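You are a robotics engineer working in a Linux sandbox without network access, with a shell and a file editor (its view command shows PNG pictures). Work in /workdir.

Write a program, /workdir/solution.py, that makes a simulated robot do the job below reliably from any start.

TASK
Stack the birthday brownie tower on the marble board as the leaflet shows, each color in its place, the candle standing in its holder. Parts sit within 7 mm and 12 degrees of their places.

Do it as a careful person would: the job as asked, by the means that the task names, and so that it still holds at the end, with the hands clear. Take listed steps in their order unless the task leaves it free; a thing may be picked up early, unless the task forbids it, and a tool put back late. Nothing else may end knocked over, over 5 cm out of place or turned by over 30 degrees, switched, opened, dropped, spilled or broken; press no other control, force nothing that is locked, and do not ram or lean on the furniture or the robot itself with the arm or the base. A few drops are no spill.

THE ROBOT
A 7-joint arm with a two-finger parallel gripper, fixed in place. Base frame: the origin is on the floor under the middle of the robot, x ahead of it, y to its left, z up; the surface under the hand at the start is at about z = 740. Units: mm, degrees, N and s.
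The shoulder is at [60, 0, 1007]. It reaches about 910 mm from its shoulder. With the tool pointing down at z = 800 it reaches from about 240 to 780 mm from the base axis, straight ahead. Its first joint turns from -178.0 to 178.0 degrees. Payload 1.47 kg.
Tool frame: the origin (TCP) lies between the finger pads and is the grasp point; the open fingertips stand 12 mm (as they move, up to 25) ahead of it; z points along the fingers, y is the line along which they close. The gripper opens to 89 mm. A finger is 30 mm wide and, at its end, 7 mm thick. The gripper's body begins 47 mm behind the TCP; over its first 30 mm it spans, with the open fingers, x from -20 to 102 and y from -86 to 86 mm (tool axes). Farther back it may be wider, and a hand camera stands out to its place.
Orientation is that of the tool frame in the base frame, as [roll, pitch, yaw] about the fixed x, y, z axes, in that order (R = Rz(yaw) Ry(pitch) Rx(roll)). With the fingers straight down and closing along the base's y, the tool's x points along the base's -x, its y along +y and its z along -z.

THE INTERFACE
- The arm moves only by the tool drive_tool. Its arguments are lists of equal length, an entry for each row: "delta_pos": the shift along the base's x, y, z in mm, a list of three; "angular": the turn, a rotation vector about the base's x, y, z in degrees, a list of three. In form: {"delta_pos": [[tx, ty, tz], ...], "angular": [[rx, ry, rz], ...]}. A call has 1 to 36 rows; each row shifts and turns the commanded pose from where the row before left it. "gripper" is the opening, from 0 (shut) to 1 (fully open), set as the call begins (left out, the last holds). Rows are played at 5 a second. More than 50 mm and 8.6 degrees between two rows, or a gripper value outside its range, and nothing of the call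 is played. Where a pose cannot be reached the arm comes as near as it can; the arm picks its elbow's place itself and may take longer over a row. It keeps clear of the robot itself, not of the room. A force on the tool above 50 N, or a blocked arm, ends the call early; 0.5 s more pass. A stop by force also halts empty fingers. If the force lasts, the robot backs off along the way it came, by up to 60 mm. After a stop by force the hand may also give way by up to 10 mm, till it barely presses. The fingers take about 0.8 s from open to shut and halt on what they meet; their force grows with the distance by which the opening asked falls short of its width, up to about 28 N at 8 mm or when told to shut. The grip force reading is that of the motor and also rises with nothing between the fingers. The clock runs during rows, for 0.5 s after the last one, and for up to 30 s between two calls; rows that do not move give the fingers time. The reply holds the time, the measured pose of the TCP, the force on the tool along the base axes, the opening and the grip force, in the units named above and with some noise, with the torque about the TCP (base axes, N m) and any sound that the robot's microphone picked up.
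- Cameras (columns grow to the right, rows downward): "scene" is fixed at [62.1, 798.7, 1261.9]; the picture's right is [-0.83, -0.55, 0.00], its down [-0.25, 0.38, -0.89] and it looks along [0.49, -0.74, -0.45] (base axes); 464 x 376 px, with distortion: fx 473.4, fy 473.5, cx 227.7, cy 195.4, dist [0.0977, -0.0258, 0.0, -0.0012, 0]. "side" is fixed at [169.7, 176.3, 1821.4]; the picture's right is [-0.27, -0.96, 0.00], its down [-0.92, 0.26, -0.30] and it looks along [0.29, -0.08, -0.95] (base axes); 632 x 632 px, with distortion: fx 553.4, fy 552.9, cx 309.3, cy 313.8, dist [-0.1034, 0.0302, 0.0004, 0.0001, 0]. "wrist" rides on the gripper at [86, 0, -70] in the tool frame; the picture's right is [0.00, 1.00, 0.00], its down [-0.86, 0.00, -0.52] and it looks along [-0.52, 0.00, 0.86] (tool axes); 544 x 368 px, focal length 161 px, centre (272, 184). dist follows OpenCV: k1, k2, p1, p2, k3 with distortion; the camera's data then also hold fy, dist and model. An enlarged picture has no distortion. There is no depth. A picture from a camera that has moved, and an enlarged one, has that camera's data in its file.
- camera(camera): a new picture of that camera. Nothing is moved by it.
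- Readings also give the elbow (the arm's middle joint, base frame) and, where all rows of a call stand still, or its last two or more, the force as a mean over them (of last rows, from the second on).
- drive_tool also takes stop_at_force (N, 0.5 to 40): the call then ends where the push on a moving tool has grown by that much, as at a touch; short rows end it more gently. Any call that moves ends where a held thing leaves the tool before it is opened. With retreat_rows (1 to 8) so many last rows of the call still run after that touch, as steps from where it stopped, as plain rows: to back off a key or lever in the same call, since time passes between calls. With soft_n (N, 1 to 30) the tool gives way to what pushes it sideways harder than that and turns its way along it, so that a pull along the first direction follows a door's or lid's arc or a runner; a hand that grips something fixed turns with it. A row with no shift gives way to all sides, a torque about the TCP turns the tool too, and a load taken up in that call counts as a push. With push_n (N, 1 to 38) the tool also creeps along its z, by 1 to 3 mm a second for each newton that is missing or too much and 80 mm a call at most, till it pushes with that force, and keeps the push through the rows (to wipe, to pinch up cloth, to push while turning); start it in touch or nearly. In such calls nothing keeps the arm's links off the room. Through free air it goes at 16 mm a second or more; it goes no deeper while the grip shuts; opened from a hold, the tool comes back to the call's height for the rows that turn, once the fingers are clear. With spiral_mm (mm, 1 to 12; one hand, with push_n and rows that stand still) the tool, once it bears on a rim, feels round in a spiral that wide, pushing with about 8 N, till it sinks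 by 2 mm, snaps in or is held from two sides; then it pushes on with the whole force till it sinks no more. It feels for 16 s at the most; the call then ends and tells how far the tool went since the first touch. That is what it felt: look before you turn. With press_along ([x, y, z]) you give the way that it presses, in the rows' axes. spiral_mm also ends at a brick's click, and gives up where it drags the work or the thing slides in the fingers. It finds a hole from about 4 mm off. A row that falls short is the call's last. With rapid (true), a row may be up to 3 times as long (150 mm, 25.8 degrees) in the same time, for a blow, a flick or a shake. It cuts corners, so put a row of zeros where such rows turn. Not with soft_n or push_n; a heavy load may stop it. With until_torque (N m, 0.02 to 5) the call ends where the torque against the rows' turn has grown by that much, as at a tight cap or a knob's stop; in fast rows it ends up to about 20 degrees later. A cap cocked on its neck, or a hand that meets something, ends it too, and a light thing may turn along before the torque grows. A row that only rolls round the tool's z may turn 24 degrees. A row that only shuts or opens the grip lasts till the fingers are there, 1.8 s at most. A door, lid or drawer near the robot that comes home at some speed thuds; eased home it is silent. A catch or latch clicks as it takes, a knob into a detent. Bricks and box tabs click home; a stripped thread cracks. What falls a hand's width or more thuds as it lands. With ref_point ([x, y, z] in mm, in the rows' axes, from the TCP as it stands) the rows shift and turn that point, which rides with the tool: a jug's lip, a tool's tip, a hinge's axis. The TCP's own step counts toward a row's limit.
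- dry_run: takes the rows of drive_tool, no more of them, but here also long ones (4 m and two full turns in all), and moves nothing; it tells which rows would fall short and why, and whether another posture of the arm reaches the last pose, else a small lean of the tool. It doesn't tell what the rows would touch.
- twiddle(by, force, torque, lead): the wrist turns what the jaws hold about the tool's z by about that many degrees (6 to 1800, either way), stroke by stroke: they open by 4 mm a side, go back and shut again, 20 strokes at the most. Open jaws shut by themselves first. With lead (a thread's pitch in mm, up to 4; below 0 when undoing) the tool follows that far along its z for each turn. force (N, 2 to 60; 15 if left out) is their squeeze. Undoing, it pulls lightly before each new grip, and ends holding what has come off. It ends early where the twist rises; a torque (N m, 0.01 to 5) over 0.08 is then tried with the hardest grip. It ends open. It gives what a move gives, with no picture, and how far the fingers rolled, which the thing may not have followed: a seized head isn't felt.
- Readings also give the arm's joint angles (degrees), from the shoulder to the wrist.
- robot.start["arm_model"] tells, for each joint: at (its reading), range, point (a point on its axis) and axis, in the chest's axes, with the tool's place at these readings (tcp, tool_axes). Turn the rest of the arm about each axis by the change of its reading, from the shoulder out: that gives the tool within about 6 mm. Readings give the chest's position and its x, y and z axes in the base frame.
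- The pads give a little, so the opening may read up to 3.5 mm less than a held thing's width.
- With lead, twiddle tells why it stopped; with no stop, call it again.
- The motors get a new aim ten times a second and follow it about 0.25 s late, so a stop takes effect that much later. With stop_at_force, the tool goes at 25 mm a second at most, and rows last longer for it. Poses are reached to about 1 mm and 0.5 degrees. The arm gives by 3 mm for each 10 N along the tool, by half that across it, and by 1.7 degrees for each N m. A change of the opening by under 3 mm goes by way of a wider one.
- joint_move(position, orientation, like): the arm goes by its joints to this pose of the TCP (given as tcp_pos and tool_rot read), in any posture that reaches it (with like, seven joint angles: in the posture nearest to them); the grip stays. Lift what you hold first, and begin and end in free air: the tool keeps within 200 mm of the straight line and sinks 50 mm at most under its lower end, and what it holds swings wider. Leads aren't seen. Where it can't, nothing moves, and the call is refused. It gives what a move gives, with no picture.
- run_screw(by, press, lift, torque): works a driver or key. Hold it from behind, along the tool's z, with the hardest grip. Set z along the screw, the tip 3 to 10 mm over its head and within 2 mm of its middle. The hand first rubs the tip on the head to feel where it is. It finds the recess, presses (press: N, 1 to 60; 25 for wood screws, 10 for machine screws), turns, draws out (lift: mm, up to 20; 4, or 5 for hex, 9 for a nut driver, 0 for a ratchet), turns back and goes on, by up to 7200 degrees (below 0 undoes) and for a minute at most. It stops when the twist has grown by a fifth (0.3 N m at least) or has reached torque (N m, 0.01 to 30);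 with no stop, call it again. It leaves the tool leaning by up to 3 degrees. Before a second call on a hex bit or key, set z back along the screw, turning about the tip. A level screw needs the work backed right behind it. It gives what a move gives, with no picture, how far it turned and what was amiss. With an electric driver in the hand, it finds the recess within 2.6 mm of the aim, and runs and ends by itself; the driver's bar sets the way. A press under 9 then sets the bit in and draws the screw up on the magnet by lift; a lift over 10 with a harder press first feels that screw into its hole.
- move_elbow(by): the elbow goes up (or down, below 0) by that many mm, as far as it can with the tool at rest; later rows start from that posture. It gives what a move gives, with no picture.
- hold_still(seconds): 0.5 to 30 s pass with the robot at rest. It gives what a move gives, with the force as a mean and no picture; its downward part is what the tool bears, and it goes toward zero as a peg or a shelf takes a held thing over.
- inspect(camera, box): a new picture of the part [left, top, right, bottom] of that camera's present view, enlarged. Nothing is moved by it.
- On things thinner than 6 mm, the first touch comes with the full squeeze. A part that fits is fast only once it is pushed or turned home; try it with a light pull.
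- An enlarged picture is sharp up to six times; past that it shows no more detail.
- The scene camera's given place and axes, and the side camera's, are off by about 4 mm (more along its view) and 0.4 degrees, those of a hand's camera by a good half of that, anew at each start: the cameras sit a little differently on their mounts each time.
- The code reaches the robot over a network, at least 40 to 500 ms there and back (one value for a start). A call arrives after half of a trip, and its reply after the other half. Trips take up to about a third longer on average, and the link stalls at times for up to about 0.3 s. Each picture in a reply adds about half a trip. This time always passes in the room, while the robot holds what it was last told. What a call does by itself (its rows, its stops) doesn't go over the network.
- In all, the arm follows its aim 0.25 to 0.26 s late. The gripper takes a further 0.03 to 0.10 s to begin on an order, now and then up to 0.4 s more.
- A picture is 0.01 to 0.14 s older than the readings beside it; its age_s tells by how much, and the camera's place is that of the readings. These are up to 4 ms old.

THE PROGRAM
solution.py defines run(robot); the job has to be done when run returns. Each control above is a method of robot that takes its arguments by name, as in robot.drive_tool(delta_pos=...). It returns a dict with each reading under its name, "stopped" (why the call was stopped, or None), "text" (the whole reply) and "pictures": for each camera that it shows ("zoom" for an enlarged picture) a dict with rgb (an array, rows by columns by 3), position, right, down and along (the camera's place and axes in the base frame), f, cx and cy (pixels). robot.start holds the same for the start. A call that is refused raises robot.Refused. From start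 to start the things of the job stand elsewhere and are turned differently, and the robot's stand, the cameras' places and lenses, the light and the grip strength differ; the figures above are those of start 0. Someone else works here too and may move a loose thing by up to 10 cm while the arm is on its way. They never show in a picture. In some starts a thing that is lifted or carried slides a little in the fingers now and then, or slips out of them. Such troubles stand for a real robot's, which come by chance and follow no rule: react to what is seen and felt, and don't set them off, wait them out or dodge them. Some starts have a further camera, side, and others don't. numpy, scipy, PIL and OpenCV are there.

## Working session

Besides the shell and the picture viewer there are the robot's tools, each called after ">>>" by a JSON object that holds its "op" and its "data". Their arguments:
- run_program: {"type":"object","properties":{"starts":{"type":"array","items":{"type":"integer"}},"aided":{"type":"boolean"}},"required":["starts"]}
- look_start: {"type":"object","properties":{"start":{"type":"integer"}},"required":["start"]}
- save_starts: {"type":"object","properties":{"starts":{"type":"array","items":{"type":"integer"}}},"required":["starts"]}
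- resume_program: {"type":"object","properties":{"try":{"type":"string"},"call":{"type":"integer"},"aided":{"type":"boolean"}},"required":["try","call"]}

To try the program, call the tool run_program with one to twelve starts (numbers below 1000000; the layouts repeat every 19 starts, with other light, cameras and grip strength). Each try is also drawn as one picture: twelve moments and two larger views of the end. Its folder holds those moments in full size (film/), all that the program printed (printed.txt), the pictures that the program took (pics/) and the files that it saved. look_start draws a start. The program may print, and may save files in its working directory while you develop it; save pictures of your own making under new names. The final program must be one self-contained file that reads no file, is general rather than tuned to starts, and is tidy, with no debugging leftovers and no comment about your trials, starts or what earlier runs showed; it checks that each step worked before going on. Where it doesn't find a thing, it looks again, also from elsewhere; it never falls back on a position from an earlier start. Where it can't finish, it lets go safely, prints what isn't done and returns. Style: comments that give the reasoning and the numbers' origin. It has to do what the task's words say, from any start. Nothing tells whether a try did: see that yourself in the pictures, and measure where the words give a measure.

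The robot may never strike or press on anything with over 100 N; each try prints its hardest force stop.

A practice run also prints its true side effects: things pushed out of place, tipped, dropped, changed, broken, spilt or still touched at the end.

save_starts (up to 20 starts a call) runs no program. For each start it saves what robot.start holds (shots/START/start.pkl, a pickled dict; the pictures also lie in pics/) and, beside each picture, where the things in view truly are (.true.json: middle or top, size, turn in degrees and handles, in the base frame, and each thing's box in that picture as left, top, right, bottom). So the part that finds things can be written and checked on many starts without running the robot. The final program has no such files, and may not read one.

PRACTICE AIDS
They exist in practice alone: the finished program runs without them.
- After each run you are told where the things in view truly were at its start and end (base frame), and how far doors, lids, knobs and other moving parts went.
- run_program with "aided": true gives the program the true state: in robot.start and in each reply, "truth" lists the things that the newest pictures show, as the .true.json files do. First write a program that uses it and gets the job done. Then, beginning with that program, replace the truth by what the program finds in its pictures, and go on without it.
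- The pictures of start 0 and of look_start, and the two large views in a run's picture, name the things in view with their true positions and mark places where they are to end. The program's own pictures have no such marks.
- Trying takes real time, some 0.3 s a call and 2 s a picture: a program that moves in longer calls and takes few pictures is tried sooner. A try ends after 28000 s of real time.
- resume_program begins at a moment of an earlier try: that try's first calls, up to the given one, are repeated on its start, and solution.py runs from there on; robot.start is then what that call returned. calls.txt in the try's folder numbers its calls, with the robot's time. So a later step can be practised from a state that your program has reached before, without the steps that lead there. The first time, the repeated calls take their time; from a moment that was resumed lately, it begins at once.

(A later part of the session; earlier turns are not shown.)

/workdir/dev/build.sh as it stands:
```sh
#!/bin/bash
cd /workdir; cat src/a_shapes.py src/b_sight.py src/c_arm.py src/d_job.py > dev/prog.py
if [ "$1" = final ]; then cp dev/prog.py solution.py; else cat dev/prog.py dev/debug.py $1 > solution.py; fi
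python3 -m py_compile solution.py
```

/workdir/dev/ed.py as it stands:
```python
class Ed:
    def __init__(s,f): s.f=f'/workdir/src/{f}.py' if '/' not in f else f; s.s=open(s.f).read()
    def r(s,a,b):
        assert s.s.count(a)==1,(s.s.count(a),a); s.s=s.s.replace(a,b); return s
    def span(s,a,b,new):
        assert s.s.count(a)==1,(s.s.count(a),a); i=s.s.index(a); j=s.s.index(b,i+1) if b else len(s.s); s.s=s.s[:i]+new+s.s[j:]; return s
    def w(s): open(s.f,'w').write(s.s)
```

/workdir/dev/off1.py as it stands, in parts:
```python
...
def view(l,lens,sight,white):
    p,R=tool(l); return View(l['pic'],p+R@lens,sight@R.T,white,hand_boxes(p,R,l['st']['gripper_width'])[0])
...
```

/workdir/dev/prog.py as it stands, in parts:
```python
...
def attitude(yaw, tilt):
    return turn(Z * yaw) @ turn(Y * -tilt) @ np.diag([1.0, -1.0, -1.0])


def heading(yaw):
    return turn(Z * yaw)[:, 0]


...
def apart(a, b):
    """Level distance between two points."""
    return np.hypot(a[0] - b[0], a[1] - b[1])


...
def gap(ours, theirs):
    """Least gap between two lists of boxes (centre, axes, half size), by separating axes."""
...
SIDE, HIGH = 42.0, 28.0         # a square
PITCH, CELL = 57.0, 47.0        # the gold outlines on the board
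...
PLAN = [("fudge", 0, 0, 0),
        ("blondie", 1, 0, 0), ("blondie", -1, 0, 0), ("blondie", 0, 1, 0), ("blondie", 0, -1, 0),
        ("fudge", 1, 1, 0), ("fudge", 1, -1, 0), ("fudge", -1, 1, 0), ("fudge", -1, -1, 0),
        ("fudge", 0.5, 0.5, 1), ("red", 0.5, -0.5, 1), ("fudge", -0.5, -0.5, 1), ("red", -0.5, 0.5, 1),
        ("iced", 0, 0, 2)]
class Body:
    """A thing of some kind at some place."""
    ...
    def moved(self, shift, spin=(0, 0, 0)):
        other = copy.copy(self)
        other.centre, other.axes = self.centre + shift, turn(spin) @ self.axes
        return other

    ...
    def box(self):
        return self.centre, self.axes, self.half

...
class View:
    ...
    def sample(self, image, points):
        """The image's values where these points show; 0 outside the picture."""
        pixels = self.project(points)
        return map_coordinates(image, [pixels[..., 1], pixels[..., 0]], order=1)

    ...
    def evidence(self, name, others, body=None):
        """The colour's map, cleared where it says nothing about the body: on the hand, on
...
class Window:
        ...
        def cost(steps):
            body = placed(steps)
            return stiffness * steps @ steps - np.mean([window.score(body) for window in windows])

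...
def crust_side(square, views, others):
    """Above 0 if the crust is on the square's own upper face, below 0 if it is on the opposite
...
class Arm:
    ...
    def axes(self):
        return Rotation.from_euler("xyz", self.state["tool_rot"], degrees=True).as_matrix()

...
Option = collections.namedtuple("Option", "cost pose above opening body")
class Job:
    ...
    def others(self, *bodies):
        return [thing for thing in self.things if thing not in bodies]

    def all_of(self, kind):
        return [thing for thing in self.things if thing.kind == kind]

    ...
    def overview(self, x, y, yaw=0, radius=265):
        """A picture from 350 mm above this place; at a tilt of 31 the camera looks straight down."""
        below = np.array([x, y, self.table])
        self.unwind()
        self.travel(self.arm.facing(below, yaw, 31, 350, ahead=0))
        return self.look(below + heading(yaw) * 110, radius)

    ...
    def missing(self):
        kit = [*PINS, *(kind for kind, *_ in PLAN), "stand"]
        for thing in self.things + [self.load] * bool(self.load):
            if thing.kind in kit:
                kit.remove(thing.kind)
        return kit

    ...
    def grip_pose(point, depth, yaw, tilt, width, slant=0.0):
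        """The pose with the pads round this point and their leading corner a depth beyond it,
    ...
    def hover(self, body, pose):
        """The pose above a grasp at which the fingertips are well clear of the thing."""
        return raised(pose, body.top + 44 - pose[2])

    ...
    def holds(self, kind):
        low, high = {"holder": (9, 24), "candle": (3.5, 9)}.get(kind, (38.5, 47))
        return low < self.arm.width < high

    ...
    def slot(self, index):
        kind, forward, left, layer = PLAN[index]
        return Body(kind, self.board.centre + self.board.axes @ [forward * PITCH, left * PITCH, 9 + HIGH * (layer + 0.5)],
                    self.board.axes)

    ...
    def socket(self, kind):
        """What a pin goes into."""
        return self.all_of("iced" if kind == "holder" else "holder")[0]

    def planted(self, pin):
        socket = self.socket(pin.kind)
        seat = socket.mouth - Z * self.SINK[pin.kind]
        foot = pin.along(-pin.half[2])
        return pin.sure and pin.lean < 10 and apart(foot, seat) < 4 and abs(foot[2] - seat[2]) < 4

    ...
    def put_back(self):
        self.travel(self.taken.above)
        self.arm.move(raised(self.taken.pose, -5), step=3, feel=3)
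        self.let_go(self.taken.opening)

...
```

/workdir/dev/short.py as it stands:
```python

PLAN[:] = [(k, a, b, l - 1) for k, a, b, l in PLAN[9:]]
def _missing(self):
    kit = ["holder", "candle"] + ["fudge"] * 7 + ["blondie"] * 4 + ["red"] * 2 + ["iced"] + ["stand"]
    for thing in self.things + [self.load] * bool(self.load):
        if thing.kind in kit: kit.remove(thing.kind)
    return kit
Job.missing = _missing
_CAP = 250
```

```bash
cd /workdir; cat > /tmp/p1.py <<'E'
import sys; sys.path.insert(0,'dev')
from ed import Ed
Ed('a_shapes').r('''    """How far the fingertips stand ahead of the TCP (felt by touching the table)."""''',
'''    """How far the fingertips stand ahead of the TCP at this opening; they move on an arc."""''').w()

b=Ed('b_sight')
b.r('''        return np.array([(inside * coloured).sum(), (inside * abs(self.votes)).sum(), (ring * coloured).sum()]) / self.area''',
'''        return np.sum([inside * coloured, inside * abs(self.votes), ring * coloured], axis=(1, 2, 3)) / self.area''')
b.r('''    """Moves a body till its outline best covers its colour in all the views, and returns the
    best outcome of these first guesses. The stiffness keeps it where the views can't tell."""''',
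'''    """Moves a body, from the most promising of these guesses, till its outline best covers its colour
    in all the views. It searches about the margin (mm); the stiffness keeps it where the views can't tell."""''')
b.r('''            *_, width, height, area = cv2.connectedComponentsWithStats(np.uint8(dark >= np.percentile(dark, 70)))[2][1:].T
''','''            pieces = cv2.connectedComponentsWithStats(np.uint8(dark >= np.percentile(dark, 70)))[2]
            *_, width, height, area = pieces[1:].T
''')
b.r('''def peaks(views, colours, others, size, levels):''','''def level_grid(xs, ys, level):
    """An array of points in a level plane, by x and y."""
    return np.stack(np.meshgrid(xs, ys, float(level), indexing="ij"), -1)[:, :, 0]


def peaks(views, colours, others, size, levels):''')
b.r('''    grid = np.stack(np.meshgrid(np.arange(330, 1000, cell), np.arange(-620, 620, cell), 0.0, indexing="ij"), -1)[:, :, 0]
''','''    grid = level_grid(np.arange(330, 1000, cell), np.arange(-620, 620, cell), 0)     # the table, as far as the arm reaches
''')
b.r('''    grid = np.stack(np.meshgrid(np.arange(250, 1000, cell), np.arange(-450, 450, cell), table + 18.0, indexing="ij"), -1)[:, :, 0]
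''','''    grid = level_grid(np.arange(250, 1000, cell), np.arange(-450, 450, cell), table + 18)
''')
b.r('''    marks = np.array([(a + side, b + step, 9) for a in cells for b in cells for side in sides for step in range(-16, 17, 8)])
''','''    marks = np.array([(a + side, b + step, 9)
                      for a, b, side, step in itertools.product(cells, cells, sides, range(-16, 17, 8))])
''')
b.r('''    spots = np.array([(a, b, 9) for a in np.arange(-70, 71, 7) for b in np.arange(-70, 71, 7)]) @ board.axes.T + board.centre
''','''    """The colour of the paper on the empty board, which stands for white."""
    spots = level_grid(np.arange(-70, 71, 7), np.arange(-70, 71, 7), 9) @ board.axes.T + board.centre
''')
b.r("level_grid(np.arange(330, 1000, cell), np.arange(-620, 620, cell), 0)     # the table, as far as the arm reaches",
    "level_grid(np.arange(330, 1000, cell), np.arange(-620, 620, cell), 0)    # as far as the arm reaches")
b.w()

c=Ed('c_arm')
c.r('''        self.aim = self.aim_axes = None     # the commanded pose, from which rows count
''','''        self.aim, self.aim_axes = np.r_[self.position, 0, 0], self.axes     # the commanded pose, from which rows count
''')
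c.r('''    def unfold(self):''','''    @staticmethod
    def stretched(pose):
        """Whether the wrist, 250 mm behind the TCP, is in the last 10 mm of its reach from the
        shoulder, where the joints may not follow a small step."""
        return np.linalg.norm(pose[:3] - attitude(*pose[3:])[:, 2] * 250 - [60, 0, 1007]) > 717

    def unfold(self):''')
c.r('''        return {"delta_pos": np.diff([self.aim] + poses, axis=0)[:, :3].tolist(),
                "angular": [Rotation.from_matrix(b @ a.T).as_rotvec(degrees=True).tolist() for a, b in zip(axes, axes[1:])]}
''','''        turns = Rotation.from_matrix([after @ before.T for before, after in zip(axes, axes[1:])])
        return {"delta_pos": np.diff([self.aim] + poses, axis=0)[:, :3].tolist(),
                "angular": turns.as_rotvec(degrees=True).tolist()}
''')
c.r('''        """Goes through these poses in straight lines; step is the mm a row, for all or for each.
        With feel (N) it stops at a touch and then returns True."""''','''        """Goes through these poses in straight lines; step is the mm a row, for all or for each (a row
        may have 50 mm and 8.6 degrees). With feel (N) it stops at a touch and then returns True."""''')
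c.w()

d=Ed('d_job')
d.r('''    DEEP, SHALLOW = 14.0, 6.5   # how far the fingers reach down a square; only their last 7.5 mm are thin
    CEILING = 1130.0
''','''    """The model of the table, and the steps that change it."""
    DEEP = 14.0                 # the fingers reach halfway down a square, for a firm hold,
    SHALLOW = 6.5               # or, in a narrow gap, use only their thin last 7.5 mm
    CEILING = 1130.0            # at this height the hand clears everything, the leaflet too
''')
d.r('''        self.trued = [0] * len(PLAN)
''','''        self.trued = [0] * len(PLAN)    # how often each place's square has been set right
''')
d.r('''        return max([self.table] + [thing.top for thing in self.others(body)
                                   if abs(thing.axes[2, 2]) > 0.98 and thing.kind != "candle" and thing.centre[2] < point[2]
                                   and all(abs((point - thing.centre) @ thing.axes)[:2] < thing.half[:2])])
''','''        flat = [thing for thing in self.others(body) if abs(thing.axes[2, 2]) > 0.98 and thing.kind != "candle"]
        return max([self.table] + [thing.top for thing in flat if thing.centre[2] < point[2]
                                   and all(abs((point - thing.centre) @ thing.axes)[:2] < thing.half[:2])])
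''')
d.r('''        return gap(ours, [table] + [(thing.centre - Z * 4 * bool(aim_at and thing.top < aim_at.centre[2]), *thing.box[1:])
                                    for thing in self.others(aim_at)])
''','''        beneath = aim_at.centre[2] if aim_at else -np.inf
        return gap(ours, [table] + [(thing.centre - Z * 4 * (thing.top < beneath), thing.axes, thing.half)
                                    for thing in self.others(aim_at)])
''')
d.r('''        """The cheapest option that is clear and within reach. Less room than wanted adds to the cost."""''',
'''        """The cheapest option that is clear and within reach. Less room than wanted (mm) and a
        stretched arm add to the cost."""''')
d.r('''                    heapq.heappush(queue, (cost + 6 * max(0, wanted - room), order, True, option))
''','''                    cost += 6 * max(0, wanted - room) + 60 * self.arm.stretched(option.above)
                    heapq.heappush(queue, (cost, order, True, option))
''')
d.r('''        patch = np.array([(x, y, 0) for x in range(-50, 51, 10) for y in range(-50, 51, 10)])
        spots = [np.array([x, y, self.table]) for x in range(380, 720, 30) for y in range(-420, 421, 30) if np.hypot(x, y) < 720]
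        votes = [view.evidence("table", []) for view in views]
        return [Body("fudge", spot + Z * HIGH / 2, self.board.axes) for spot in spots
                if np.max([view.sample(vote, spot + patch) for view, vote in zip(views, votes)], axis=0).mean() > 0.9]
''','''        patch = level_grid(range(-50, 51, 10), range(-50, 51, 10), 0)
        spots = level_grid(range(380, 720, 30), range(-420, 421, 30), self.table).reshape(-1, 3)
        votes = [view.evidence("table", []) for view in views]
        return [Body("fudge", spot + Z * HIGH / 2, self.board.axes) for spot in spots if np.hypot(*spot[:2]) < 720
                and np.max([view.sample(vote, spot + patch) for view, vote in zip(views, votes)], axis=0).mean() > 0.9]
''')
d.r('''        views = [self.overview(*place) for place in ((450, -250, -60), (560, -260), (560, 0), (560, 260), (450, 250, 60))]
''','''        views = [self.overview(*place)
                 for place in ((450, -250, -60), (560, -260), (560, 0), (560, 260), (450, 250, 60))]
''')
d.r('''        # A plain square has the same outline upside down. Where the crust can't be made out, it is where it was expected.
        if body.kind in SQUARES[:3] and crust_side(found, views, self.things) + 2 * found.axes[:, 2] @ body.axes[:, 2] < 0:
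''','''        # A plain square has the same outline upside down, so its crust decides; in doubt, what was expected.
        expected = 2 * found.axes[:, 2] @ body.axes[:, 2]
        if body.kind in PLAIN and crust_side(found, views, self.things) + expected < 0:
''')
d.r("(0.8 if body.kind in SQUARES[:3] else 0.6)","(0.8 if body.kind in PLAIN else 0.6)")
d.r('''                grips = [(0, self.DEEP, 58), (8, self.DEEP, 52)] * (not shallow) + [(60, self.SHALLOW, 52), (70, self.SHALLOW, 48)]
                ways = [(extra + 3 * abs(aside), self.grip_pose(body.centre + Z * HIGH / 2 + heading(yaw) * aside,
                                                               depth + abs(tilt) / 4, yaw, tilt, SIDE), opening)
''','''                grips = [] if shallow else [(0, self.DEEP, 58), (8, self.DEEP, 52)]
                grips += [(60, self.SHALLOW, 52), (70, self.SHALLOW, 48)]
                top = body.centre + Z * HIGH / 2
                ways = [(extra + 3 * abs(aside),
                         self.grip_pose(top + heading(yaw) * aside, depth + abs(tilt) / 4, yaw, tilt, SIDE), opening)
''')
d.r('''                extra += 40 * sum(abs(pose - failed).max() < 12 for failed in self.failed)
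                yield Option(cost + extra + apart(body.centre, self.board.centre) / 30, pose, self.hover(body, pose), opening, body)
''','''                # A grasp that has failed gives way to others, and near things go before far ones.
                extra += 40 * sum(abs(pose - failed).max() < 12 for failed in self.failed)
                extra += apart(body.centre, self.board.centre) / 30
                yield Option(cost + extra, pose, self.hover(body, pose), opening, body)
''')
d.r('''            if other.kind in SQUARES and apart(other.centre, body.centre) < 80 and apart(other.centre, self.board.centre) > 100:
''','''            loose = other.kind in SQUARES and apart(other.centre, self.board.centre) > 100
            if loose and apart(other.centre, body.centre) < 80:
''')
d.r('''        return Body(kind, self.board.centre + self.board.axes @ [forward * PITCH, left * PITCH, 9 + HIGH * (layer + 0.5)],
                    self.board.axes)
''','''        offset = [forward * PITCH, left * PITCH, HIGH * (layer + 0.5)]
        return Body(kind, self.board.mouth + self.board.axes @ offset, self.board.axes)
''')
d.r('''    def slot(self, index):
''','''    def slot(self, index):
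        """The square at this place of the plan, as it should stand."""
''')
d.r('''        for thing in self.all_of(slot.kind):
            if thing.sure and thing.lean < 6 and apart(thing.centre, slot.centre) < 14 and abs(thing.top - slot.top) < 6:
                return thing
''','''        """The square that stands in this slot, near enough to be trued up there, or None."""
        for thing in self.all_of(slot.kind):
            near = apart(thing.centre, slot.centre) < 14 and abs(thing.top - slot.top) < 6
            if near and thing.sure and thing.lean < 6:
                return thing
''')
d.r('''        for spot in sorted(self.bare, key=lambda spot: apart(spot.centre, self.board.centre) / 3 - min(gap([spot.box], boxes), 100))[:12]:
''','''
        def drawback(spot):
            return apart(spot.centre, self.board.centre) / 3 - min(gap([spot.box], boxes), 100)

        for spot in sorted(self.bare, key=drawback)[:12]:
''')
d.r('''        guesses = [socket.moved(side.axes[:2].T @ shift) for shift in ((0, 0), (10, 10), (10, -10), (-10, 10), (-10, -10))]
        for guesses in (guesses, [socket]):     # roughly, then finely
''','''        around = [socket.moved(side.axes[:2].T @ shift) for shift in itertools.product((10, -10), repeat=2)]
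        for guesses in ([socket] + around, [socket]):       # roughly, then finely
''')
d.r('''                steps.append((f"{kind} square at ({forward}, {left}) of layer {layer + 1}", layer, partial(self.fill, index)))
''','''                name = f"{kind} square at ({forward}, {left}) of layer {layer + 1}"
                steps.append((name, layer, partial(self.fill, index)))
''')
d.r("for _ in range(70):     # it takes 22 rounds when all goes well","for _ in range(70):     # 14 squares, 2 pins and 5 checks take 21 rounds; the others are for repairs")
d.r('''    def put_back(self):
''','''    def put_back(self):
        """Sets the load down where it was taken."""
''')
d.r('''    def missing(self):
''','''    def missing(self):
        """The kinds of the kit's things that are neither found nor held."""
''')
d.r('''    def holds(self, kind):
''','''    def holds(self, kind):
        """Whether the opening fits the thing: 13 mm tube or 21 mm flange, 7 mm candle, 42 mm square."""
''')
d.r('''    def planted(self, pin):
''','''    def planted(self, pin):
        """Whether the pin stands upright with its foot at the bottom of its hole."""
''')
d.w()
Ed('a_shapes').r('''SQUARES = ("fudge", "blondie", "red", "iced")
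''','''PLAIN = ("fudge", "blondie", "red")
SQUARES = (*PLAIN, "iced")
''').w()
E
python3 /tmp/p1.py && dev/build.sh && awk 'length>120{print FILENAME":"FNR": "length}' src/*.py; for r in 026_start166 026_start170 026_start169; do python3 dev/replay.py $r | tail -2; done
```

```text
The tower stands, with holder and candle.
calls 379 t 538 cpu 14
The tower stands, with holder and candle.
calls 373 t 499 cpu 14

calls 202 t 297 cpu 9
```

```bash
cd /workdir; python3 dev/replay.py 026_start169 | tail -14; cat dev/replay.py; tail -5 /tmp/trace.txt | cut -c1-250; grep -n "^\[19[0-9] \|^\[20[0-5] " runs/026_start169/trace.txt | cut -c1-200
```

```text
  File "/tmp/replay_src.py", line 567, in move
    self.take_aim(self.aim[3])
    ~~~~~~~~~~~~~^^^^^^^^^^^^^
  File "/tmp/replay_src.py", line 576, in take_aim
    self.state = self.robot.hold_still(seconds=0.5)
                 ~~~~~~~~~~~~~~~~~~~~~^^^^^^^^^^^^^
  File "/tmp/replay_src.py", line 1420, in call
    r = getattr(s._r, name)(**kw)
  File "/workdir/dev/replay.py", line 21, in call
    if s.i>=len(s.rec) or s.rec[s.i][0]!=name: raise SystemExit(f'diverged at {s.i}: {name}')
                                               ^^^^^^^^^^^^^^^^^^^^^^^^^^^^^^^^^^^^^^^^^^^^^^
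SystemExit: diverged at 202: hold_still

calls 202 t 297 cpu 9
"""python3 dev/replay.py RUN : replays the recorded replies against the present sources (trace in /tmp/trace.txt)"""
import sys,pickle,os
def load(extra=''):
    ns={}; src=''.join(open(f'/workdir/src/{f}.py').read() for f in('a_shapes','b_sight','c_arm','d_job'))+open('/workdir/dev/debug.py').read()+extra
    open('/tmp/replay_src.py','w').write(src); exec(compile(src,'/tmp/replay_src.py','exec'),ns); return ns
def record(run):
    import glob,numpy as np; from PIL import Image
    start,rec=pickle.load(open(f'/workdir/runs/{run}/rec.pkl','rb'))
    F=iter(sorted(f for f in glob.glob(f'/workdir/runs/{run}/pics/*.png') if not os.path.basename(f).startswith('000_')))
    for n,k,r in rec:
        for p in r['pictures'].values(): p['rgb']=np.array(Image.open(next(F)).convert('RGB'))
    return start,rec
class Replay:
    replay=True
    class Refused(Exception): pass
    def __init__(s,run): s.start,s.rec=record(run); s.i=0
    def __getattr__(s,name):
        def call(**kw):
            if name=='dry_run' and (s.i>=len(s.rec) or s.rec[s.i][0]!=name): return {}
            while name!='dry_run' and s.i<len(s.rec) and s.rec[s.i][0]=='dry_run': s.i+=1
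            if s.i>=len(s.rec) or s.rec[s.i][0]!=name: raise SystemExit(f'diverged at {s.i}: {name}')
            s.i+=1; return s.rec[s.i-1][2]
        return call
if __name__=='__main__':
    os.chdir('/tmp'); load()['run'](Replay(sys.argv[1]))
  File "/workdir/dev/replay.py", line 21, in call
    if s.i>=len(s.rec) or s.rec[s.i][0]!=name: raise SystemExit(f'diverged at {s.i}: {name}')
                                               ^^^^^^^^^^^^^^^^^^^^^^^^^^^^^^^^^^^^^^^^^^^^^^
SystemExit: diverged at 202: hold_still

241:[190 t=276]   -> [598.4, 371.4, 783.4] [598.29, 372.75, 782.17, 6.66, 0.0] w 42.1 load [0.1, 0.0, 25.23] -0.1
242:[191 t=276]    j drive_tool [533, -47, 837] [-180, 0, 88] [-41, 15, 36, 125, -13, 44, -84]
243:[193 t=280]    fit measure_load fudge [533.3, -48.4, 809.7] yaw -92.2 lean 0.4 m 0.98 s 0.87 d [-0.0, -1.0, -1.6] err [0.3, -0.4, -1.3] -0.2 tilt 0
244:[193 t=280]    fit board_stays board [597.1, 10.8, 748.9] yaw -1.7 lean 0.0 m 0.84 s 0.18 d [1.5, 2.5, 0.0] err [1.1, 2.8, -0.1] 0.3 tilt 0
245:[194 t=282] line_up [533.45, -46.32, 804.92] 0 1.0
246:[194 t=282]   -> [533.3, -47.2, 830.4] [533.45, -46.37, 830.14, 87.79, -0.1] w 42.1 load [0.1, 0.0, 25.23] -0.1
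247:[194 t=282] lower 33.0
248:[194 t=282]    j drive_tool [533, -48, 797] [180, 0, 88] [-39, 20, 34, 127, -18, 38, -81]
249:[195 t=285]   -> [533.1, -48.0, 797.3] [533.45, -46.37, 797.3, 87.79, -0.1] w 42.1 load [0.1, 0.0, 25.23] -0.1
250:[195 t=285] let_go 47.0
251:[198 t=288]    fit refit fudge [532.9, -48.0, 771.9] yaw 87.8 lean 0.0 m 0.98 s 0.96 d [-0.3, -0.1, 0.0] err [-0.1, 0.0, -0.1] -0.2 tilt 0
252:[198 t=288] check_tower
253:[198 t=288]    j drive_tool [546, 10, 939] [180, -22, 0] [-40, -10, 41, 138, 12, 28, -7]
254:[200 t=292]    fit board_stays board [595.0, 8.2, 748.9] yaw -2.4 lean 0.0 m 0.82 s 0.47 d [-0.6, -0.2, 0.0] err [-1.0, 0.2, -0.1] -0.4 tilt 0
255:[200 t=292]    fit refit fudge [594.9, 7.7, 771.9] yaw -1.8 lean 0.0 m 0.99 s 0.98 d [0.2, 0.1, 0.0] err [-0.1, -0.3, -0.1] 0.2 tilt 0
256:[200 t=292]    fit refit blondie [650.8, 6.0, 771.9] yaw -0.2 lean 0.0 m 0.96 s 0.99 d [-0.2, 0.1, 0.0] err [-0.2, 0.0, -0.1] 1.8 tilt 0
257:[200 t=292]    fit refit blondie [537.9, 9.7, 771.9] yaw -2.1 lean 0.0 m 0.98 s 0.98 d [-0.1, 0.2, 0.0] err [-0.1, -0.3, -0.1] -0.1 tilt 0
258:[200 t=292]    fit refit blondie [598.2, 64.8, 771.9] yaw 89.2 lean 0.0 m 0.96 s 0.99 d [-0.0, 0.3, 0.0] err [0.2, -0.2, -0.1] 1.2 tilt 0
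259:[200 t=292]    fit refit blondie [592.7, -48.1, 771.9] yaw 88.4 lean 0.0 m 0.98 s 0.98 d [-0.2, 0.4, 0.0] err [-0.3, -0.1, -0.1] 0.4 tilt 0
260:[200 t=292]    fit refit fudge [654.5, 67.7, 771.9] yaw -1.8 lean 0.0 m 0.97 s 0.95 d [-0.2, 0.5, 0.0] err [0.5, 0.7, -0.1] 0.2 tilt 0
261:[200 t=292]    fit refit fudge [654.3, -50.6, 771.9] yaw 88.0 lean 0.0 m 0.96 s 0.95 d [0.4, -0.1, 0.0] err [0.3, -0.6, -0.1] 0.0 tilt 0
262:[200 t=292]    fit refit fudge [541.9, 70.8, 771.9] yaw -1.9 lean 0.0 m 0.93 s 0.95 d [-0.2, 0.7, 0.0] err [-0.1, 0.8, -0.1] 0.1 tilt 0
263:[200 t=292]    fit refit fudge [532.3, -48.2, 771.9] yaw 88.3 lean 0.0 m 0.92 s 0.95 d [-0.5, -0.2, 0.0] err [-0.7, -0.2, -0.1] 0.3 tilt 0
264:[200 t=292] fill 9
265:[200 t=292] fetch
266:[201 t=292]    j drive_tool [671, 376, 815] [-180, 0, 6] [21, 71, 34, 36, -33, 79, 35]
267:[203 t=297]    fit refit fudge [673.7, 378.1, 757.2] yaw 5.7 lean 0.0 m 0.99 s 0.96 d [0.1, -0.2, -0.7] err [-0.3, 0.1, -0.8] -0.3 tilt 0
268:[205 t=298]    j drive_tool [673, 378, 783] [-180, 0, 6] [22, 74, 33, 35, -33, 76, 34]
```

```bash
cd /workdir; cat /tmp/cfg.py; cat > /tmp/cfg.py <<'E'
_DROPS={16:[('holder',1,0.3,20,0)],3:[('holder',1,0.7,0,0)],7:[('holder',1,0.5,40,0),('candle',1,0.5,0,0)],12:[('holder',1,0.95,0,0),('candle',1,0.9,0,0)]}
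E
dev/build.sh "dev/short.py dev/drop.py /tmp/cfg.py"
```

```text
_DROPS = {3: [('blondie', 3, 0.9, 0, 0), ('fudge', 6, 0.85, 0, 0), ('holder', 1, 0.8, 0, 0)],
          12: [('fudge', 4, 0.8, 0, 0), ('red', 2, 0.75, 0, 0), ('candle', 1, 0.85, 0, 0)],
          16: [('blondie', 1, 0.1, 0, 0), ('iced', 1, 0.9, 0, 0), ('holder', 1, 0.95, 0, 0)]}
_CAP = 900
```

>>> {"op": "run_program", "data": {"starts": [149,117,26,126], "aided": true}}

```text
start 149: the program ran to its end; ended at 629 s after 521 calls; force stops 0; side effects: none; picture: runs/027_start149/film.png
truly, at the start (base frame, mm): marble board middle [585.0, -5.0, 749.0], turned -80.0 degrees; fudge brownie middle [538.0, 287.0, 758.0], turned -105.0 degrees; blondie middle [667.0, -360.0, 758.0], turned -84.0 degrees; blondie middle [572.0, 429.0, 758.0], turned -102.0 degrees; blondie middle [584.0, -295.0, 758.0], turned -87.0 degrees; blondie middle [594.0, 198.0, 758.0], turned -107.0 degrees; fudge brownie middle [652.0, -215.0, 758.0], turned -81.0 degrees; fudge brownie middle [629.0, 340.0, 758.0], turned -102.0 degrees; fudge brownie middle [591.0, -368.0, 758.0], turned -84.0 degrees; fudge brownie middle [555.0, 358.0, 758.0], turned -100.0 degrees; red velvet square middle [598.0, -440.0, 758.0], turned -84.0 degrees; fudge brownie middle [612.0, 269.0, 758.0], turned -99.0 degrees; fudge brownie middle [659.0, -287.0, 758.0], turned -87.0 degrees; red velvet square middle [577.0, -222.0, 758.0], turned -84.0 degrees; iced square middle [521.0, 216.0, 758.0], turned -104.0 degrees; candle holder middle [789.0, -101.0, 762.0], turned -103.0 degrees
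truly, at the end (base frame, mm): marble board middle [585.0, -5.0, 749.0], turned -80.0 degrees; fudge brownie middle [538.0, 287.0, 758.0], turned -105.0 degrees; blondie middle [667.0, -360.0, 758.0], turned -84.0 degrees; blondie middle [572.0, 429.0, 758.0], turned -102.0 degrees; blondie middle [584.0, -295.0, 758.0], turned -87.0 degrees; blondie middle [594.0, 198.0, 758.0], turned -107.0 degrees; fudge brownie middle [608.0, 28.0, 772.0], turned -79.0 degrees; fudge brownie middle [629.0, 340.0, 758.0], turned -102.0 degrees; fudge brownie middle [591.0, -368.0, 758.0], turned -84.0 degrees; fudge brownie middle [555.0, 358.0, 758.0], turned -100.0 degrees; red velvet square middle [552.0, 23.0, 772.0], turned -79.0 degrees; fudge brownie middle [563.0, -38.0, 772.0], turned -80.0 degrees; fudge brownie middle [659.0, -287.0, 758.0], turned -87.0 degrees; red velvet square middle [618.0, -28.0, 772.0], turned -80.0 degrees; iced square middle [584.0, -5.0, 800.0], turned -80.0 degrees; candle holder middle [771.0, -54.0, 751.0], turned 33.0 degrees
Looking again (Mishap): test drop
Looking again (Mishap): no room or reach to take the holder
Looking again (Mishap): no room or reach to take the holder
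Looking again (Mishap): no room or reach to take the holder
Looking again (Mishap): no room or reach to take the holder
Looking again (Mishap): no room or reach to take the holder
Looking again (Mishap): no room or reach to take the holder
Looking again (Mishap): no room or reach to take the holder
Looking again (Mishap): no room or reach to take the holder
Looking again (Mishap): no room or reach to take the holder
Looking again (Mishap): no room or reach to take the holder
Looking again (Mishap): no room or reach to take the holder
Looking again (Mishap): no room or reach to take the holder
Not done: holder; candle
off: 0.1 0.1 1.1 4.9 1.0 202.4/tilt110
calls 520 t 629 cpu 27

start 117: the program ran to its end; ended at 717 s after 385 calls; force stops 0; side effects: none; picture: runs/027_start117/film.png
truly, at the start (base frame, mm): marble board middle [618.0, 16.0, 749.0], turned -88.0 degrees; fudge brownie middle [537.0, 274.0, 758.0], turned -73.0 degrees; blondie middle [578.0, -333.0, 758.0], turned -68.0 degrees; blondie middle [491.0, 412.0, 758.0], turned -70.0 degrees; blondie middle [480.0, -294.0, 758.0], turned -70.0 degrees; blondie middle [632.0, 228.0, 758.0], turned -75.0 degrees; fudge brownie middle [522.0, -198.0, 758.0], turned -65.0 degrees; fudge brownie middle [586.0, 367.0, 758.0], turned -70.0 degrees; fudge brownie middle [507.0, -362.0, 758.0], turned -68.0 degrees; fudge brownie middle [514.0, 343.0, 758.0], turned -68.0 degrees; red velvet square middle [535.0, -430.0, 758.0], turned -67.0 degrees; fudge brownie middle [609.0, 298.0, 758.0], turned -67.0 degrees; fudge brownie middle [550.0, -266.0, 758.0], turned -71.0 degrees; red velvet square middle [452.0, -227.0, 758.0], turned -67.0 degrees; iced square middle [560.0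, 204.0, 758.0], turned -72.0 degrees; candle holder middle [834.0, -130.0, 762.0], turned -95.0 degrees
truly, at the end (base frame, mm): marble board middle [618.0, 16.0, 749.0], turned -88.0 degrees; fudge brownie middle [590.0, -13.0, 772.0], turned -88.0 degrees; blondie middle [578.0, -333.0, 758.0], turned -68.0 degrees; blondie middle [491.0, 412.0, 758.0], turned -70.0 degrees; blondie middle [480.0, -294.0, 758.0], turned -70.0 degrees; blondie middle [632.0, 228.0, 758.0], turned -75.0 degrees; fudge brownie middle [522.0, -198.0, 758.0], turned -65.0 degrees; fudge brownie middle [586.0, 367.0, 758.0], turned -70.0 degrees; fudge brownie middle [507.0, -362.0, 758.0], turned -68.0 degrees; fudge brownie middle [514.0, 343.0, 758.0], turned -68.0 degrees; red velvet square middle [585.0, 43.0, 772.0], turned -88.0 degrees; fudge brownie middle [645.0, 46.0, 772.0], turned -88.0 degrees; fudge brownie middle [550.0, -266.0, 758.0], turned -71.0 degrees; red velvet square middle [647.0, -11.0, 772.0], turned 1.0 degrees; iced square middle [617.0, 15.0, 800.0], turned -88.0 degrees; candle holder middle [691.0, -209.0, 751.0], turned -94.0 degrees
Looking again (Mishap): test drop
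Looking again (Mishap): no free place to set the load down
Looking again (Mishap): no free place to set the load down
Looking again (Mishap): no free place to set the load down
Looking again (Mishap): no free place to set the load down
Looking again (Mishap): no free place to set the load down
Looking again (Mishap): no free place to set the load down
Looking again (Mishap): no free place to set the load down
Looking again (Mishap): no free place to set the load down
Looking again (Mishap): no free place to set the load down
Looking again (Mishap): no free place to set the load down
Looking again (Mishap): no free place to set the load down
Looking again (Mishap): no free place to set the load down
Not done: holder; candle
off: 0.7 0.7 0.7 3.6 1.4 244.8/tilt110
calls 384 t 716 cpu 23

start 26: the program ran to its end; ended at 613 s after 342 calls; force stops 0; side effects: none; picture: runs/027_start26/film.png
truly, at the start (base frame, mm): marble board middle [607.0, -2.0, 749.0], turned -95.0 degrees; fudge brownie middle [528.0, 266.0, 758.0], turned -82.0 degrees; blondie middle [637.0, -365.0, 758.0], turned -75.0 degrees; blondie middle [506.0, 411.0, 758.0], turned -79.0 degrees; blondie middle [545.0, -314.0, 758.0], turned -78.0 degrees; blondie middle [614.0, 206.0, 758.0], turned -85.0 degrees; fudge brownie middle [601.0, -224.0, 758.0], turned -73.0 degrees; fudge brownie middle [592.0, 350.0, 758.0], turned -79.0 degrees; fudge brownie middle [564.0, -384.0, 758.0], turned -75.0 degrees; fudge brownie middle [517.0, 338.0, 758.0], turned -78.0 degrees; red velvet square middle [582.0, -455.0, 758.0], turned -75.0 degrees; fudge brownie middle [603.0, 278.0, 758.0], turned -76.0 degrees; fudge brownie middle [619.0, -295.0, 758.0], turned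 -78.0 degrees; red velvet square middle [527.0, -243.0, 758.0], turned -75.0 degrees; iced square middle [539.0, 194.0, 758.0], turned -81.0 degrees; candle holder middle [769.0, -113.0, 762.0], turned -99.0 degrees
truly, at the end (base frame, mm): marble board middle [607.0, -2.0, 749.0], turned -95.0 degrees; fudge brownie middle [575.0, -28.0, 772.0], turned -95.0 degrees; blondie middle [637.0, -365.0, 758.0], turned -75.0 degrees; blondie middle [506.0, 411.0, 758.0], turned -79.0 degrees; blondie middle [545.0, -314.0, 758.0], turned -78.0 degrees; blondie middle [614.0, 206.0, 758.0], turned -85.0 degrees; fudge brownie middle [601.0, -224.0, 758.0], turned -73.0 degrees; fudge brownie middle [592.0, 350.0, 758.0], turned -79.0 degrees; fudge brownie middle [564.0, -384.0, 758.0], turned -75.0 degrees; fudge brownie middle [517.0, 339.0, 758.0], turned -78.0 degrees; red velvet square middle [578.0, 30.0, 772.0], turned -5.0 degrees; fudge brownie middle [638.0, 23.0, 772.0], turned -95.0 degrees; fudge brownie middle [619.0, -295.0, 758.0], turned -78.0 degrees; red velvet square middle [633.0, -33.0, 772.0], turned -6.0 degrees; iced square middle [608.0, -2.0, 800.0], turned -96.0 degrees; candle holder middle [723.0, -93.0, 751.0], turned 167.0 degrees
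Looking again (Mishap): stopped in row 5: the held thing left the tool; the commanded pose is now the measured one
Looking again (Mishap): test drop
Looking again (Mishap): no room or reach to take the holder
Looking again (Mishap): no room or reach to take the holder
Looking again (Mishap): no room or reach to take the holder
Looking again (Mishap): no room or reach to take the holder
Looking again (Mishap): no room or reach to take the holder
Looking again (Mishap): no room or reach to take the holder
Looking again (Mishap): no room or reach to take the holder
Looking again (Mishap): no room or reach to take the holder
Looking again (Mishap): no room or reach to take the holder
Looking again (Mishap): no room or reach to take the holder
Looking again (Mishap): no room or reach to take the holder
Not done: holder; candle
off: 0.9 0.2 1.1 3.3 1.0 160.3/tilt110
calls 341 t 613 cpu 23

start 126: the program ran to its end; ended at 624 s after 339 calls; force stops 0; side effects: none; picture: runs/027_start126/film.png
truly, at the start (base frame, mm): marble board middle [629.0, 18.0, 749.0], turned -88.0 degrees; fudge brownie middle [612.0, 271.0, 758.0], turned -73.0 degrees; blondie middle [530.0, -357.0, 758.0], turned -110.0 degrees; blondie middle [566.0, 410.0, 758.0], turned -70.0 degrees; blondie middle [483.0, -262.0, 758.0], turned -112.0 degrees; blondie middle [707.0, 226.0, 758.0], turned -75.0 degrees; fudge brownie middle [579.0, -220.0, 758.0], turned -107.0 degrees; fudge brownie middle [661.0, 364.0, 758.0], turned -70.0 degrees; fudge brownie middle [458.0, -331.0, 758.0], turned -110.0 degrees; fudge brownie middle [589.0, 340.0, 758.0], turned -68.0 degrees; red velvet square middle [433.0, -400.0, 758.0], turned -109.0 degrees; fudge brownie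 middle [684.0, 295.0, 758.0], turned -67.0 degrees; fudge brownie middle [555.0, -288.0, 758.0], turned -113.0 degrees; red velvet square middle [508.0, -194.0, 758.0], turned -109.0 degrees; iced square middle [635.0, 202.0, 758.0], turned -72.0 degrees; candle holder middle [767.0, -167.0, 762.0], turned -73.0 degrees
truly, at the end (base frame, mm): marble board middle [629.0, 18.0, 749.0], turned -88.0 degrees; fudge brownie middle [612.0, 271.0, 758.0], turned -73.0 degrees; blondie middle [530.0, -357.0, 758.0], turned -110.0 degrees; blondie middle [566.0, 410.0, 758.0], turned -70.0 degrees; blondie middle [483.0, -262.0, 758.0], turned -112.0 degrees; blondie middle [707.0, 226.0, 758.0], turned -75.0 degrees; fudge brownie middle [601.0, -10.0, 772.0], turned -88.0 degrees; fudge brownie middle [661.0, 364.0, 758.0], turned -70.0 degrees; fudge brownie middle [458.0, -331.0, 758.0], turned -110.0 degrees; fudge brownie middle [589.0, 340.0, 758.0], turned -68.0 degrees; red velvet square middle [597.0, 46.0, 772.0], turned -178.0 degrees; fudge brownie middle [658.0, 47.0, 772.0], turned -88.0 degrees; fudge brownie middle [555.0, -288.0, 758.0], turned -113.0 degrees; red velvet square middle [661.0, -10.0, 772.0], turned -178.0 degrees; iced square middle [628.0, 20.0, 800.0], turned -88.0 degrees; candle holder middle [601.0, -54.0, 769.0], turned -134.0 degrees
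Looking again (Mishap): test drop
Looking again (Mishap): no room or reach to take the holder
Looking again (Mishap): no room or reach to take the holder
Looking again (Mishap): no room or reach to take the holder
Looking again (Mishap): no room or reach to take the holder
Looking again (Mishap): no room or reach to take the holder
Looking again (Mishap): no room or reach to take the holder
Looking again (Mishap): no room or reach to take the holder
Looking again (Mishap): no room or reach to take the holder
Looking again (Mishap): no room or reach to take the holder
Looking again (Mishap): no room or reach to take the holder
Looking again (Mishap): no room or reach to take the holder
Looking again (Mishap): no room or reach to take the holder
Not done: holder; candle
off: 1.6 2.6 1.6 2.6 2.2 89.4/tilt110
calls 338 t 623 cpu 25
```

```bash
cd /workdir; for r in 149 117 26 126; do echo == $r; sed -n '/## DROP/,$p' runs/027_start$r/trace.txt | grep -v 'fit survey\|fit refit\|fit board_stays\|find_leaflet\|  j \|withdraw\|go_home\|check_tower' | head -22 | cut -c1-330; done
```

```text
== 149
[170 t=259] ## DROP holder [724.4, -73.4, 840.0]
[170 t=259] !! plant test drop
[174 t=267] survey
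[186 t=287] plant holder
[186 t=287] fetch
[186 t=287] examine holder
[187 t=287]    dry would fall short: row 4, 5, 6 (row 4: the arm is stretched; short by 29.0 mm and 9.0 degrees; no clear posture reaches the last pose from here; it does with the tool turned by [5.0, -28.0, -8.0] degrees about the base axes)
[196 t=299]    fit examine holder [774.1, -58.0, 744.8] yaw -4.8 lean 1.5 m 0.75 s 1.04 d [-2.9, 1.0, 4.1] err [3.1, -4.0, -6.2] -37.8 tilt 110
[196 t=299]    fit examine holder [771.2, -54.4, 751.2] yaw 132.7 lean 111.1 m 0.92 s 1.10 d [-2.9, 3.7, 10.5] err [0.2, -0.4, 0.2] 9.7 tilt 110
[197 t=299]    dry would fall short: row 4, 5, 6, 7 (row 4: the arm is stretched; short by 28.0 mm and 21.0 degrees; no clear posture reaches the last pose from here)
[198 t=299]    dry would fall short: row 4, 5, 6, 7 (row 4: the arm is stretched; short by 13.0 mm and 9.0 degrees; no clear posture reaches the last pose from here; it does with the tool turned by [-4.0, -29.0, -7.0] degrees about the base axes)
[199 t=299]    dry would fall short: row 3, 4, 5, 6 (row 3: the arm is stretched; short by 12.0 mm and 7.0 degrees; no clear posture reaches the last pose from here)
[200 t=299]    dry would fall short: row 3, 4, 5, 6 (row 3: the arm is stretched; short by 11.0 mm and 7.0 degrees; no clear posture reaches the last pose from here)
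[201 t=299]    dry would fall short: row 3, 4, 5, 6 (row 3: the arm is stretched; short by 6.0 mm and 3.0 degrees; no clear posture reaches the last pose from here; it does with the tool turned by [-5.0, -28.0, -9.0] degrees about the base axes)
[202 t=299]    dry would fall short: row 5, 6, 7, 8 (row 5: the arm is stretched; short by 29.0 mm and 25.0 degrees; no clear posture reaches the last pose from here; it does with the tool turned by [8.0, -25.0, -15.0] degrees about the base axes)
[203 t=299]    dry would fall short: row 5, 6, 7, 8 (row 5: the arm is stretched; short by 11.0 mm and 9.0 degrees; no clear posture reaches the last pose from here; it does with the tool turned by [9.0, -27.0, -10.0] degrees about the base axes)
[204 t=299]    dry would fall short: row 4, 5, 6 (row 4: the arm is stretched; short by 42.0 mm and 20.0 degrees; no clear posture reaches the last pose from here; it does with the tool turned by [-15.0, -22.0, -14.0] degrees about the base axes)
[205 t=299]    dry would fall short: row 6, 7, 8 (row 6: the arm is stretched; short by 16.0 mm and 13.0 degrees; no clear posture reaches the last pose from here; it does with the tool turned by [5.0, -14.0, -3.0] degrees about the base axes)
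[206 t=299]    dry would fall short: row 4, 5, 6 (row 4: the arm is stretched; short by 37.0 mm and 16.0 degrees; no clear posture reaches the last pose from here; it does with the tool turned by [8.0, -24.0, -16.0] degrees about the base axes)
[207 t=299]    dry would fall short: row 4, 5, 6 (row 4: the arm is stretched; short by 31.0 mm and 14.0 degrees; no clear posture reaches the last pose from here; it does with the tool turned by [9.0, -26.0, -13.0] degrees about the base axes)
[208 t=299]    dry would fall short: row 4, 5, 6 (row 4: the arm is stretched; short by 13.0 mm and 6.0 degrees; no clear posture reaches the last pose from here; it does with the tool turned by [5.0, -14.0, -3.0] degrees about the base axes)
[208 t=299] !! fetch no room or reach to take the holder
== 117
[134 t=237] ## DROP holder [682.2, -29.9, 846.5]
[134 t=237] !! plant test drop
[138 t=246] survey
[148 t=264] examine holder
[157 t=281]    fit examine holder [703.8, -54.3, 763.8] yaw -11.7 lean 23.9 m 0.76 s 1.00 d [-1.2, 1.7, 5.3] err [-0.2, -5.3, -5.2] -25.7 tilt 110
[157 t=281]    fit examine holder [704.2, -49.3, 769.5] yaw 150.1 lean 111.2 m 0.88 s 1.03 d [0.3, 4.9, 11.0] err [0.2, -0.3, 0.5] -43.9 tilt 110
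[159 t=286] plant holder
[159 t=286] fetch
[167 t=301]   -> [707.2, -55.7, 814.5] [706.03, -54.24, 815.24, -70.25, -30.0] w 21.0 load [4.6, 0.0, 22.71] 81.33
[167 t=301] park
[170 t=306]    fit measure_load holder [681.6, -211.8, 781.6] yaw -178.6 lean 38.2 m 0.96 s 0.90 d [0.7, 0.0, -3.8] err [0.6, 0.2, -3.4] -12.6 tilt 40
[171 t=308] line_up [680.0, -210.0, 780.14] 0 1.0
[172 t=310]   -> [662.1, -210.1, 795.5] [660.58, -208.48, 796.15, 1.56, 40.0] w 21.0 load [4.6, 0.0, 22.71] 81.33
[172 t=310] lower 28.0
[173 t=313]   -> [662.9, -210.0, 769.1] [660.58, -208.48, 769.1, 1.56, 40.0] w 21.0 load [4.6, 0.0, 22.71] 81.33
[173 t=313] let_go 47.0
[175 t=317] examine holder
[184 t=332]    fit examine holder [701.4, -207.6, 744.4] yaw 1.6 lean 13.4 m 0.67 s 1.14 d [20.4, 1.9, 4.0] err [5.4, 1.4, -6.6] 5.6 tilt 110
[184 t=332]    fit examine holder [696.1, -208.4, 750.8] yaw 135.2 lean 109.0 m 0.90 s 0.97 d [-5.3, -0.8, 10.3] err [0.1, 0.6, -0.2] -40.8 tilt 110
[184 t=332] plant holder
[184 t=332] fetch
[192 t=346]   -> [698.4, -210.5, 794.9] [697.49, -208.36, 794.6, 0.65, -10.0] w 21.3 load [0.13, 0.0, 19.61] 98.84
== 26
[152 t=264] ## DROP holder [684.5, -60.7, 858.4]
[152 t=264] !! plant test drop
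[156 t=272] survey
[168 t=296] plant holder
[168 t=296] fetch
[168 t=296] examine holder
[177 t=309]    fit examine holder [720.0, -90.1, 744.9] yaw -1.6 lean 6.9 m 0.74 s 1.02 d [-0.0, 1.9, 4.5] err [-3.0, 2.9, -6.1] 11.4 tilt 110
[177 t=309]    fit examine holder [723.1, -92.8, 751.5] yaw -57.1 lean 111.2 m 0.93 s 1.09 d [3.1, -2.7, 11.1] err [0.1, 0.2, 0.5] -44.1 tilt 110
[177 t=309] !! fetch no room or reach to take the holder
[177 t=309] !! plant no room or reach to take the holder
[181 t=319] survey
[193 t=341] plant holder
[193 t=341] fetch
[193 t=341] !! fetch no room or reach to take the holder
[193 t=341] !! plant no room or reach to take the holder
[197 t=348] survey
[209 t=370] plant holder
[209 t=370] fetch
[209 t=370] !! fetch no room or reach to take the holder
[209 t=370] !! plant no room or reach to take the holder
[213 t=377] survey
[225 t=400] plant holder
== 126
[133 t=236] ## DROP holder [637.3, 11.7, 876.4]
[133 t=236] !! plant test drop
[137 t=245] survey
[147 t=263] examine holder
[156 t=280]    fit examine holder [595.0, -54.6, 762.7] yaw -4.0 lean 19.3 m 0.78 s 1.00 d [1.0, 1.4, 4.7] err [-6.0, -0.6, -6.3] 40.0 tilt 110
[156 t=280]    fit examine holder [600.7, -53.8, 768.8] yaw -8.8 lean 110.9 m 0.90 s 1.08 d [5.7, 0.8, 10.8] err [-0.3, 0.2, -0.2] 35.2 tilt 110
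[158 t=285] plant holder
[158 t=285] fetch
[158 t=285] !! fetch no room or reach to take the holder
[158 t=285] !! plant no room or reach to take the holder
[162 t=292] survey
[174 t=315] plant holder
[174 t=315] fetch
[174 t=315] !! fetch no room or reach to take the holder
[174 t=315] !! plant no room or reach to take the holder
[178 t=322] survey
[190 t=345] plant holder
[190 t=345] fetch
[190 t=345] !! fetch no room or reach to take the holder
[190 t=345] !! plant no room or reach to take the holder
[194 t=353] survey
[206 t=375] plant holder
```

```bash
cd /workdir; grep -H "left the tool" runs/0{16,17,18,2}*/trace.txt | grep '!! \(fill\|plant\|fetch\|park\)' | cut -c1-110; cat dev/off2.py
```

```text
runs/018_start100/trace.txt:[62 t=87] !! fill stopped in row 11: the held thing left the tool; the commanded p
runs/024_start136/trace.txt:[69 t=108] !! fill stopped in row 8: the held thing left the tool; the commanded p
runs/024_start136/trace.txt:[266 t=398] !! fill stopped in row 6: the held thing left the tool; the commanded 
runs/024_start145/trace.txt:[239 t=423] !! fill stopped in row 9: the held thing left the tool; the commanded 
runs/025_start153/trace.txt:[47 t=78] !! fill stopped in row 7: the held thing left the tool; the commanded po
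runs/025_start153/trace.txt:[108 t=169] !! fill stopped in row 8: the held thing left the tool; the commanded 
runs/025_start153/trace.txt:[269 t=416] !! fill stopped in row 8: the held thing left the tool; the commanded 
runs/025_start153/trace.txt:[316 t=487] !! fill stopped in row 7: the held thing left the tool; the commanded 
runs/026_start156/trace.txt:[182 t=344] !! fill stopped in row 9: the held thing left the tool; the commanded 
runs/026_start166/trace.txt:[52 t=84] !! fill stopped in row 8: the held thing left the tool; the commanded po
runs/026_start167/trace.txt:[40 t=77] !! fill stopped in row 10: the held thing left the tool; the commanded p
runs/026_start170/trace.txt:[220 t=297] !! fill stopped in row 8: the held thing left the tool; the commanded 
runs/027_start26/trace.txt:[87 t=158] !! fill stopped in row 5: the held thing left the tool; the commanded po
"""offline: run(RUN, upto) replays the recorded run with the sources saved in that run, capturing views by call number"""
import sys,pickle,numpy as np; sys.path.insert(0,'/workdir/dev')
from replay import Replay
import os
def capture(run):
    src=open(f'/workdir/runs/{run}/solution.py').read(); ns={}
    exec(compile(src,'x','exec'),ns)
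    V={}; J=[]; F=[]
    look=ns['Arm'].look
    def l(self,*a,**k):
        v=look(self,*a,**k); V[len(ns['_REC'])]=v; return v
    ns['Arm'].look=l
    init=ns['Job'].__init__
    def i(self,r): init(self,r); J.append(self)
    ns['Job'].__init__=i
    f0=ns['fit']
    import copy
    def f(g,v,o,fr,*a,**k):
        b=f0(g,v,o,fr,*a,**k); F.append(dict(call=len(ns['_REC']),who=sys._getframe(1).f_code.co_name,g=copy.deepcopy(g),v=v,o=copy.deepcopy(o),fr=fr,k=k,b=copy.deepcopy(b))); return b
    ns['fit']=f
    d=os.getcwd(); os.chdir('/tmp'); ns['run'](Replay(run)); os.chdir(d)
    return ns,J[0],V,F
PAL={'brown':(120,60,0),'yellow':(255,220,0),'red':(255,0,0),'white':(255,255,255),'pink':(255,100,220),'blue':(0,60,255)}
def classes(v):
    im=np.full(v.rgb.shape,70,np.uint8)
    for k,c in PAL.items(): im[v.colour(k)>0]=c
    return im
```

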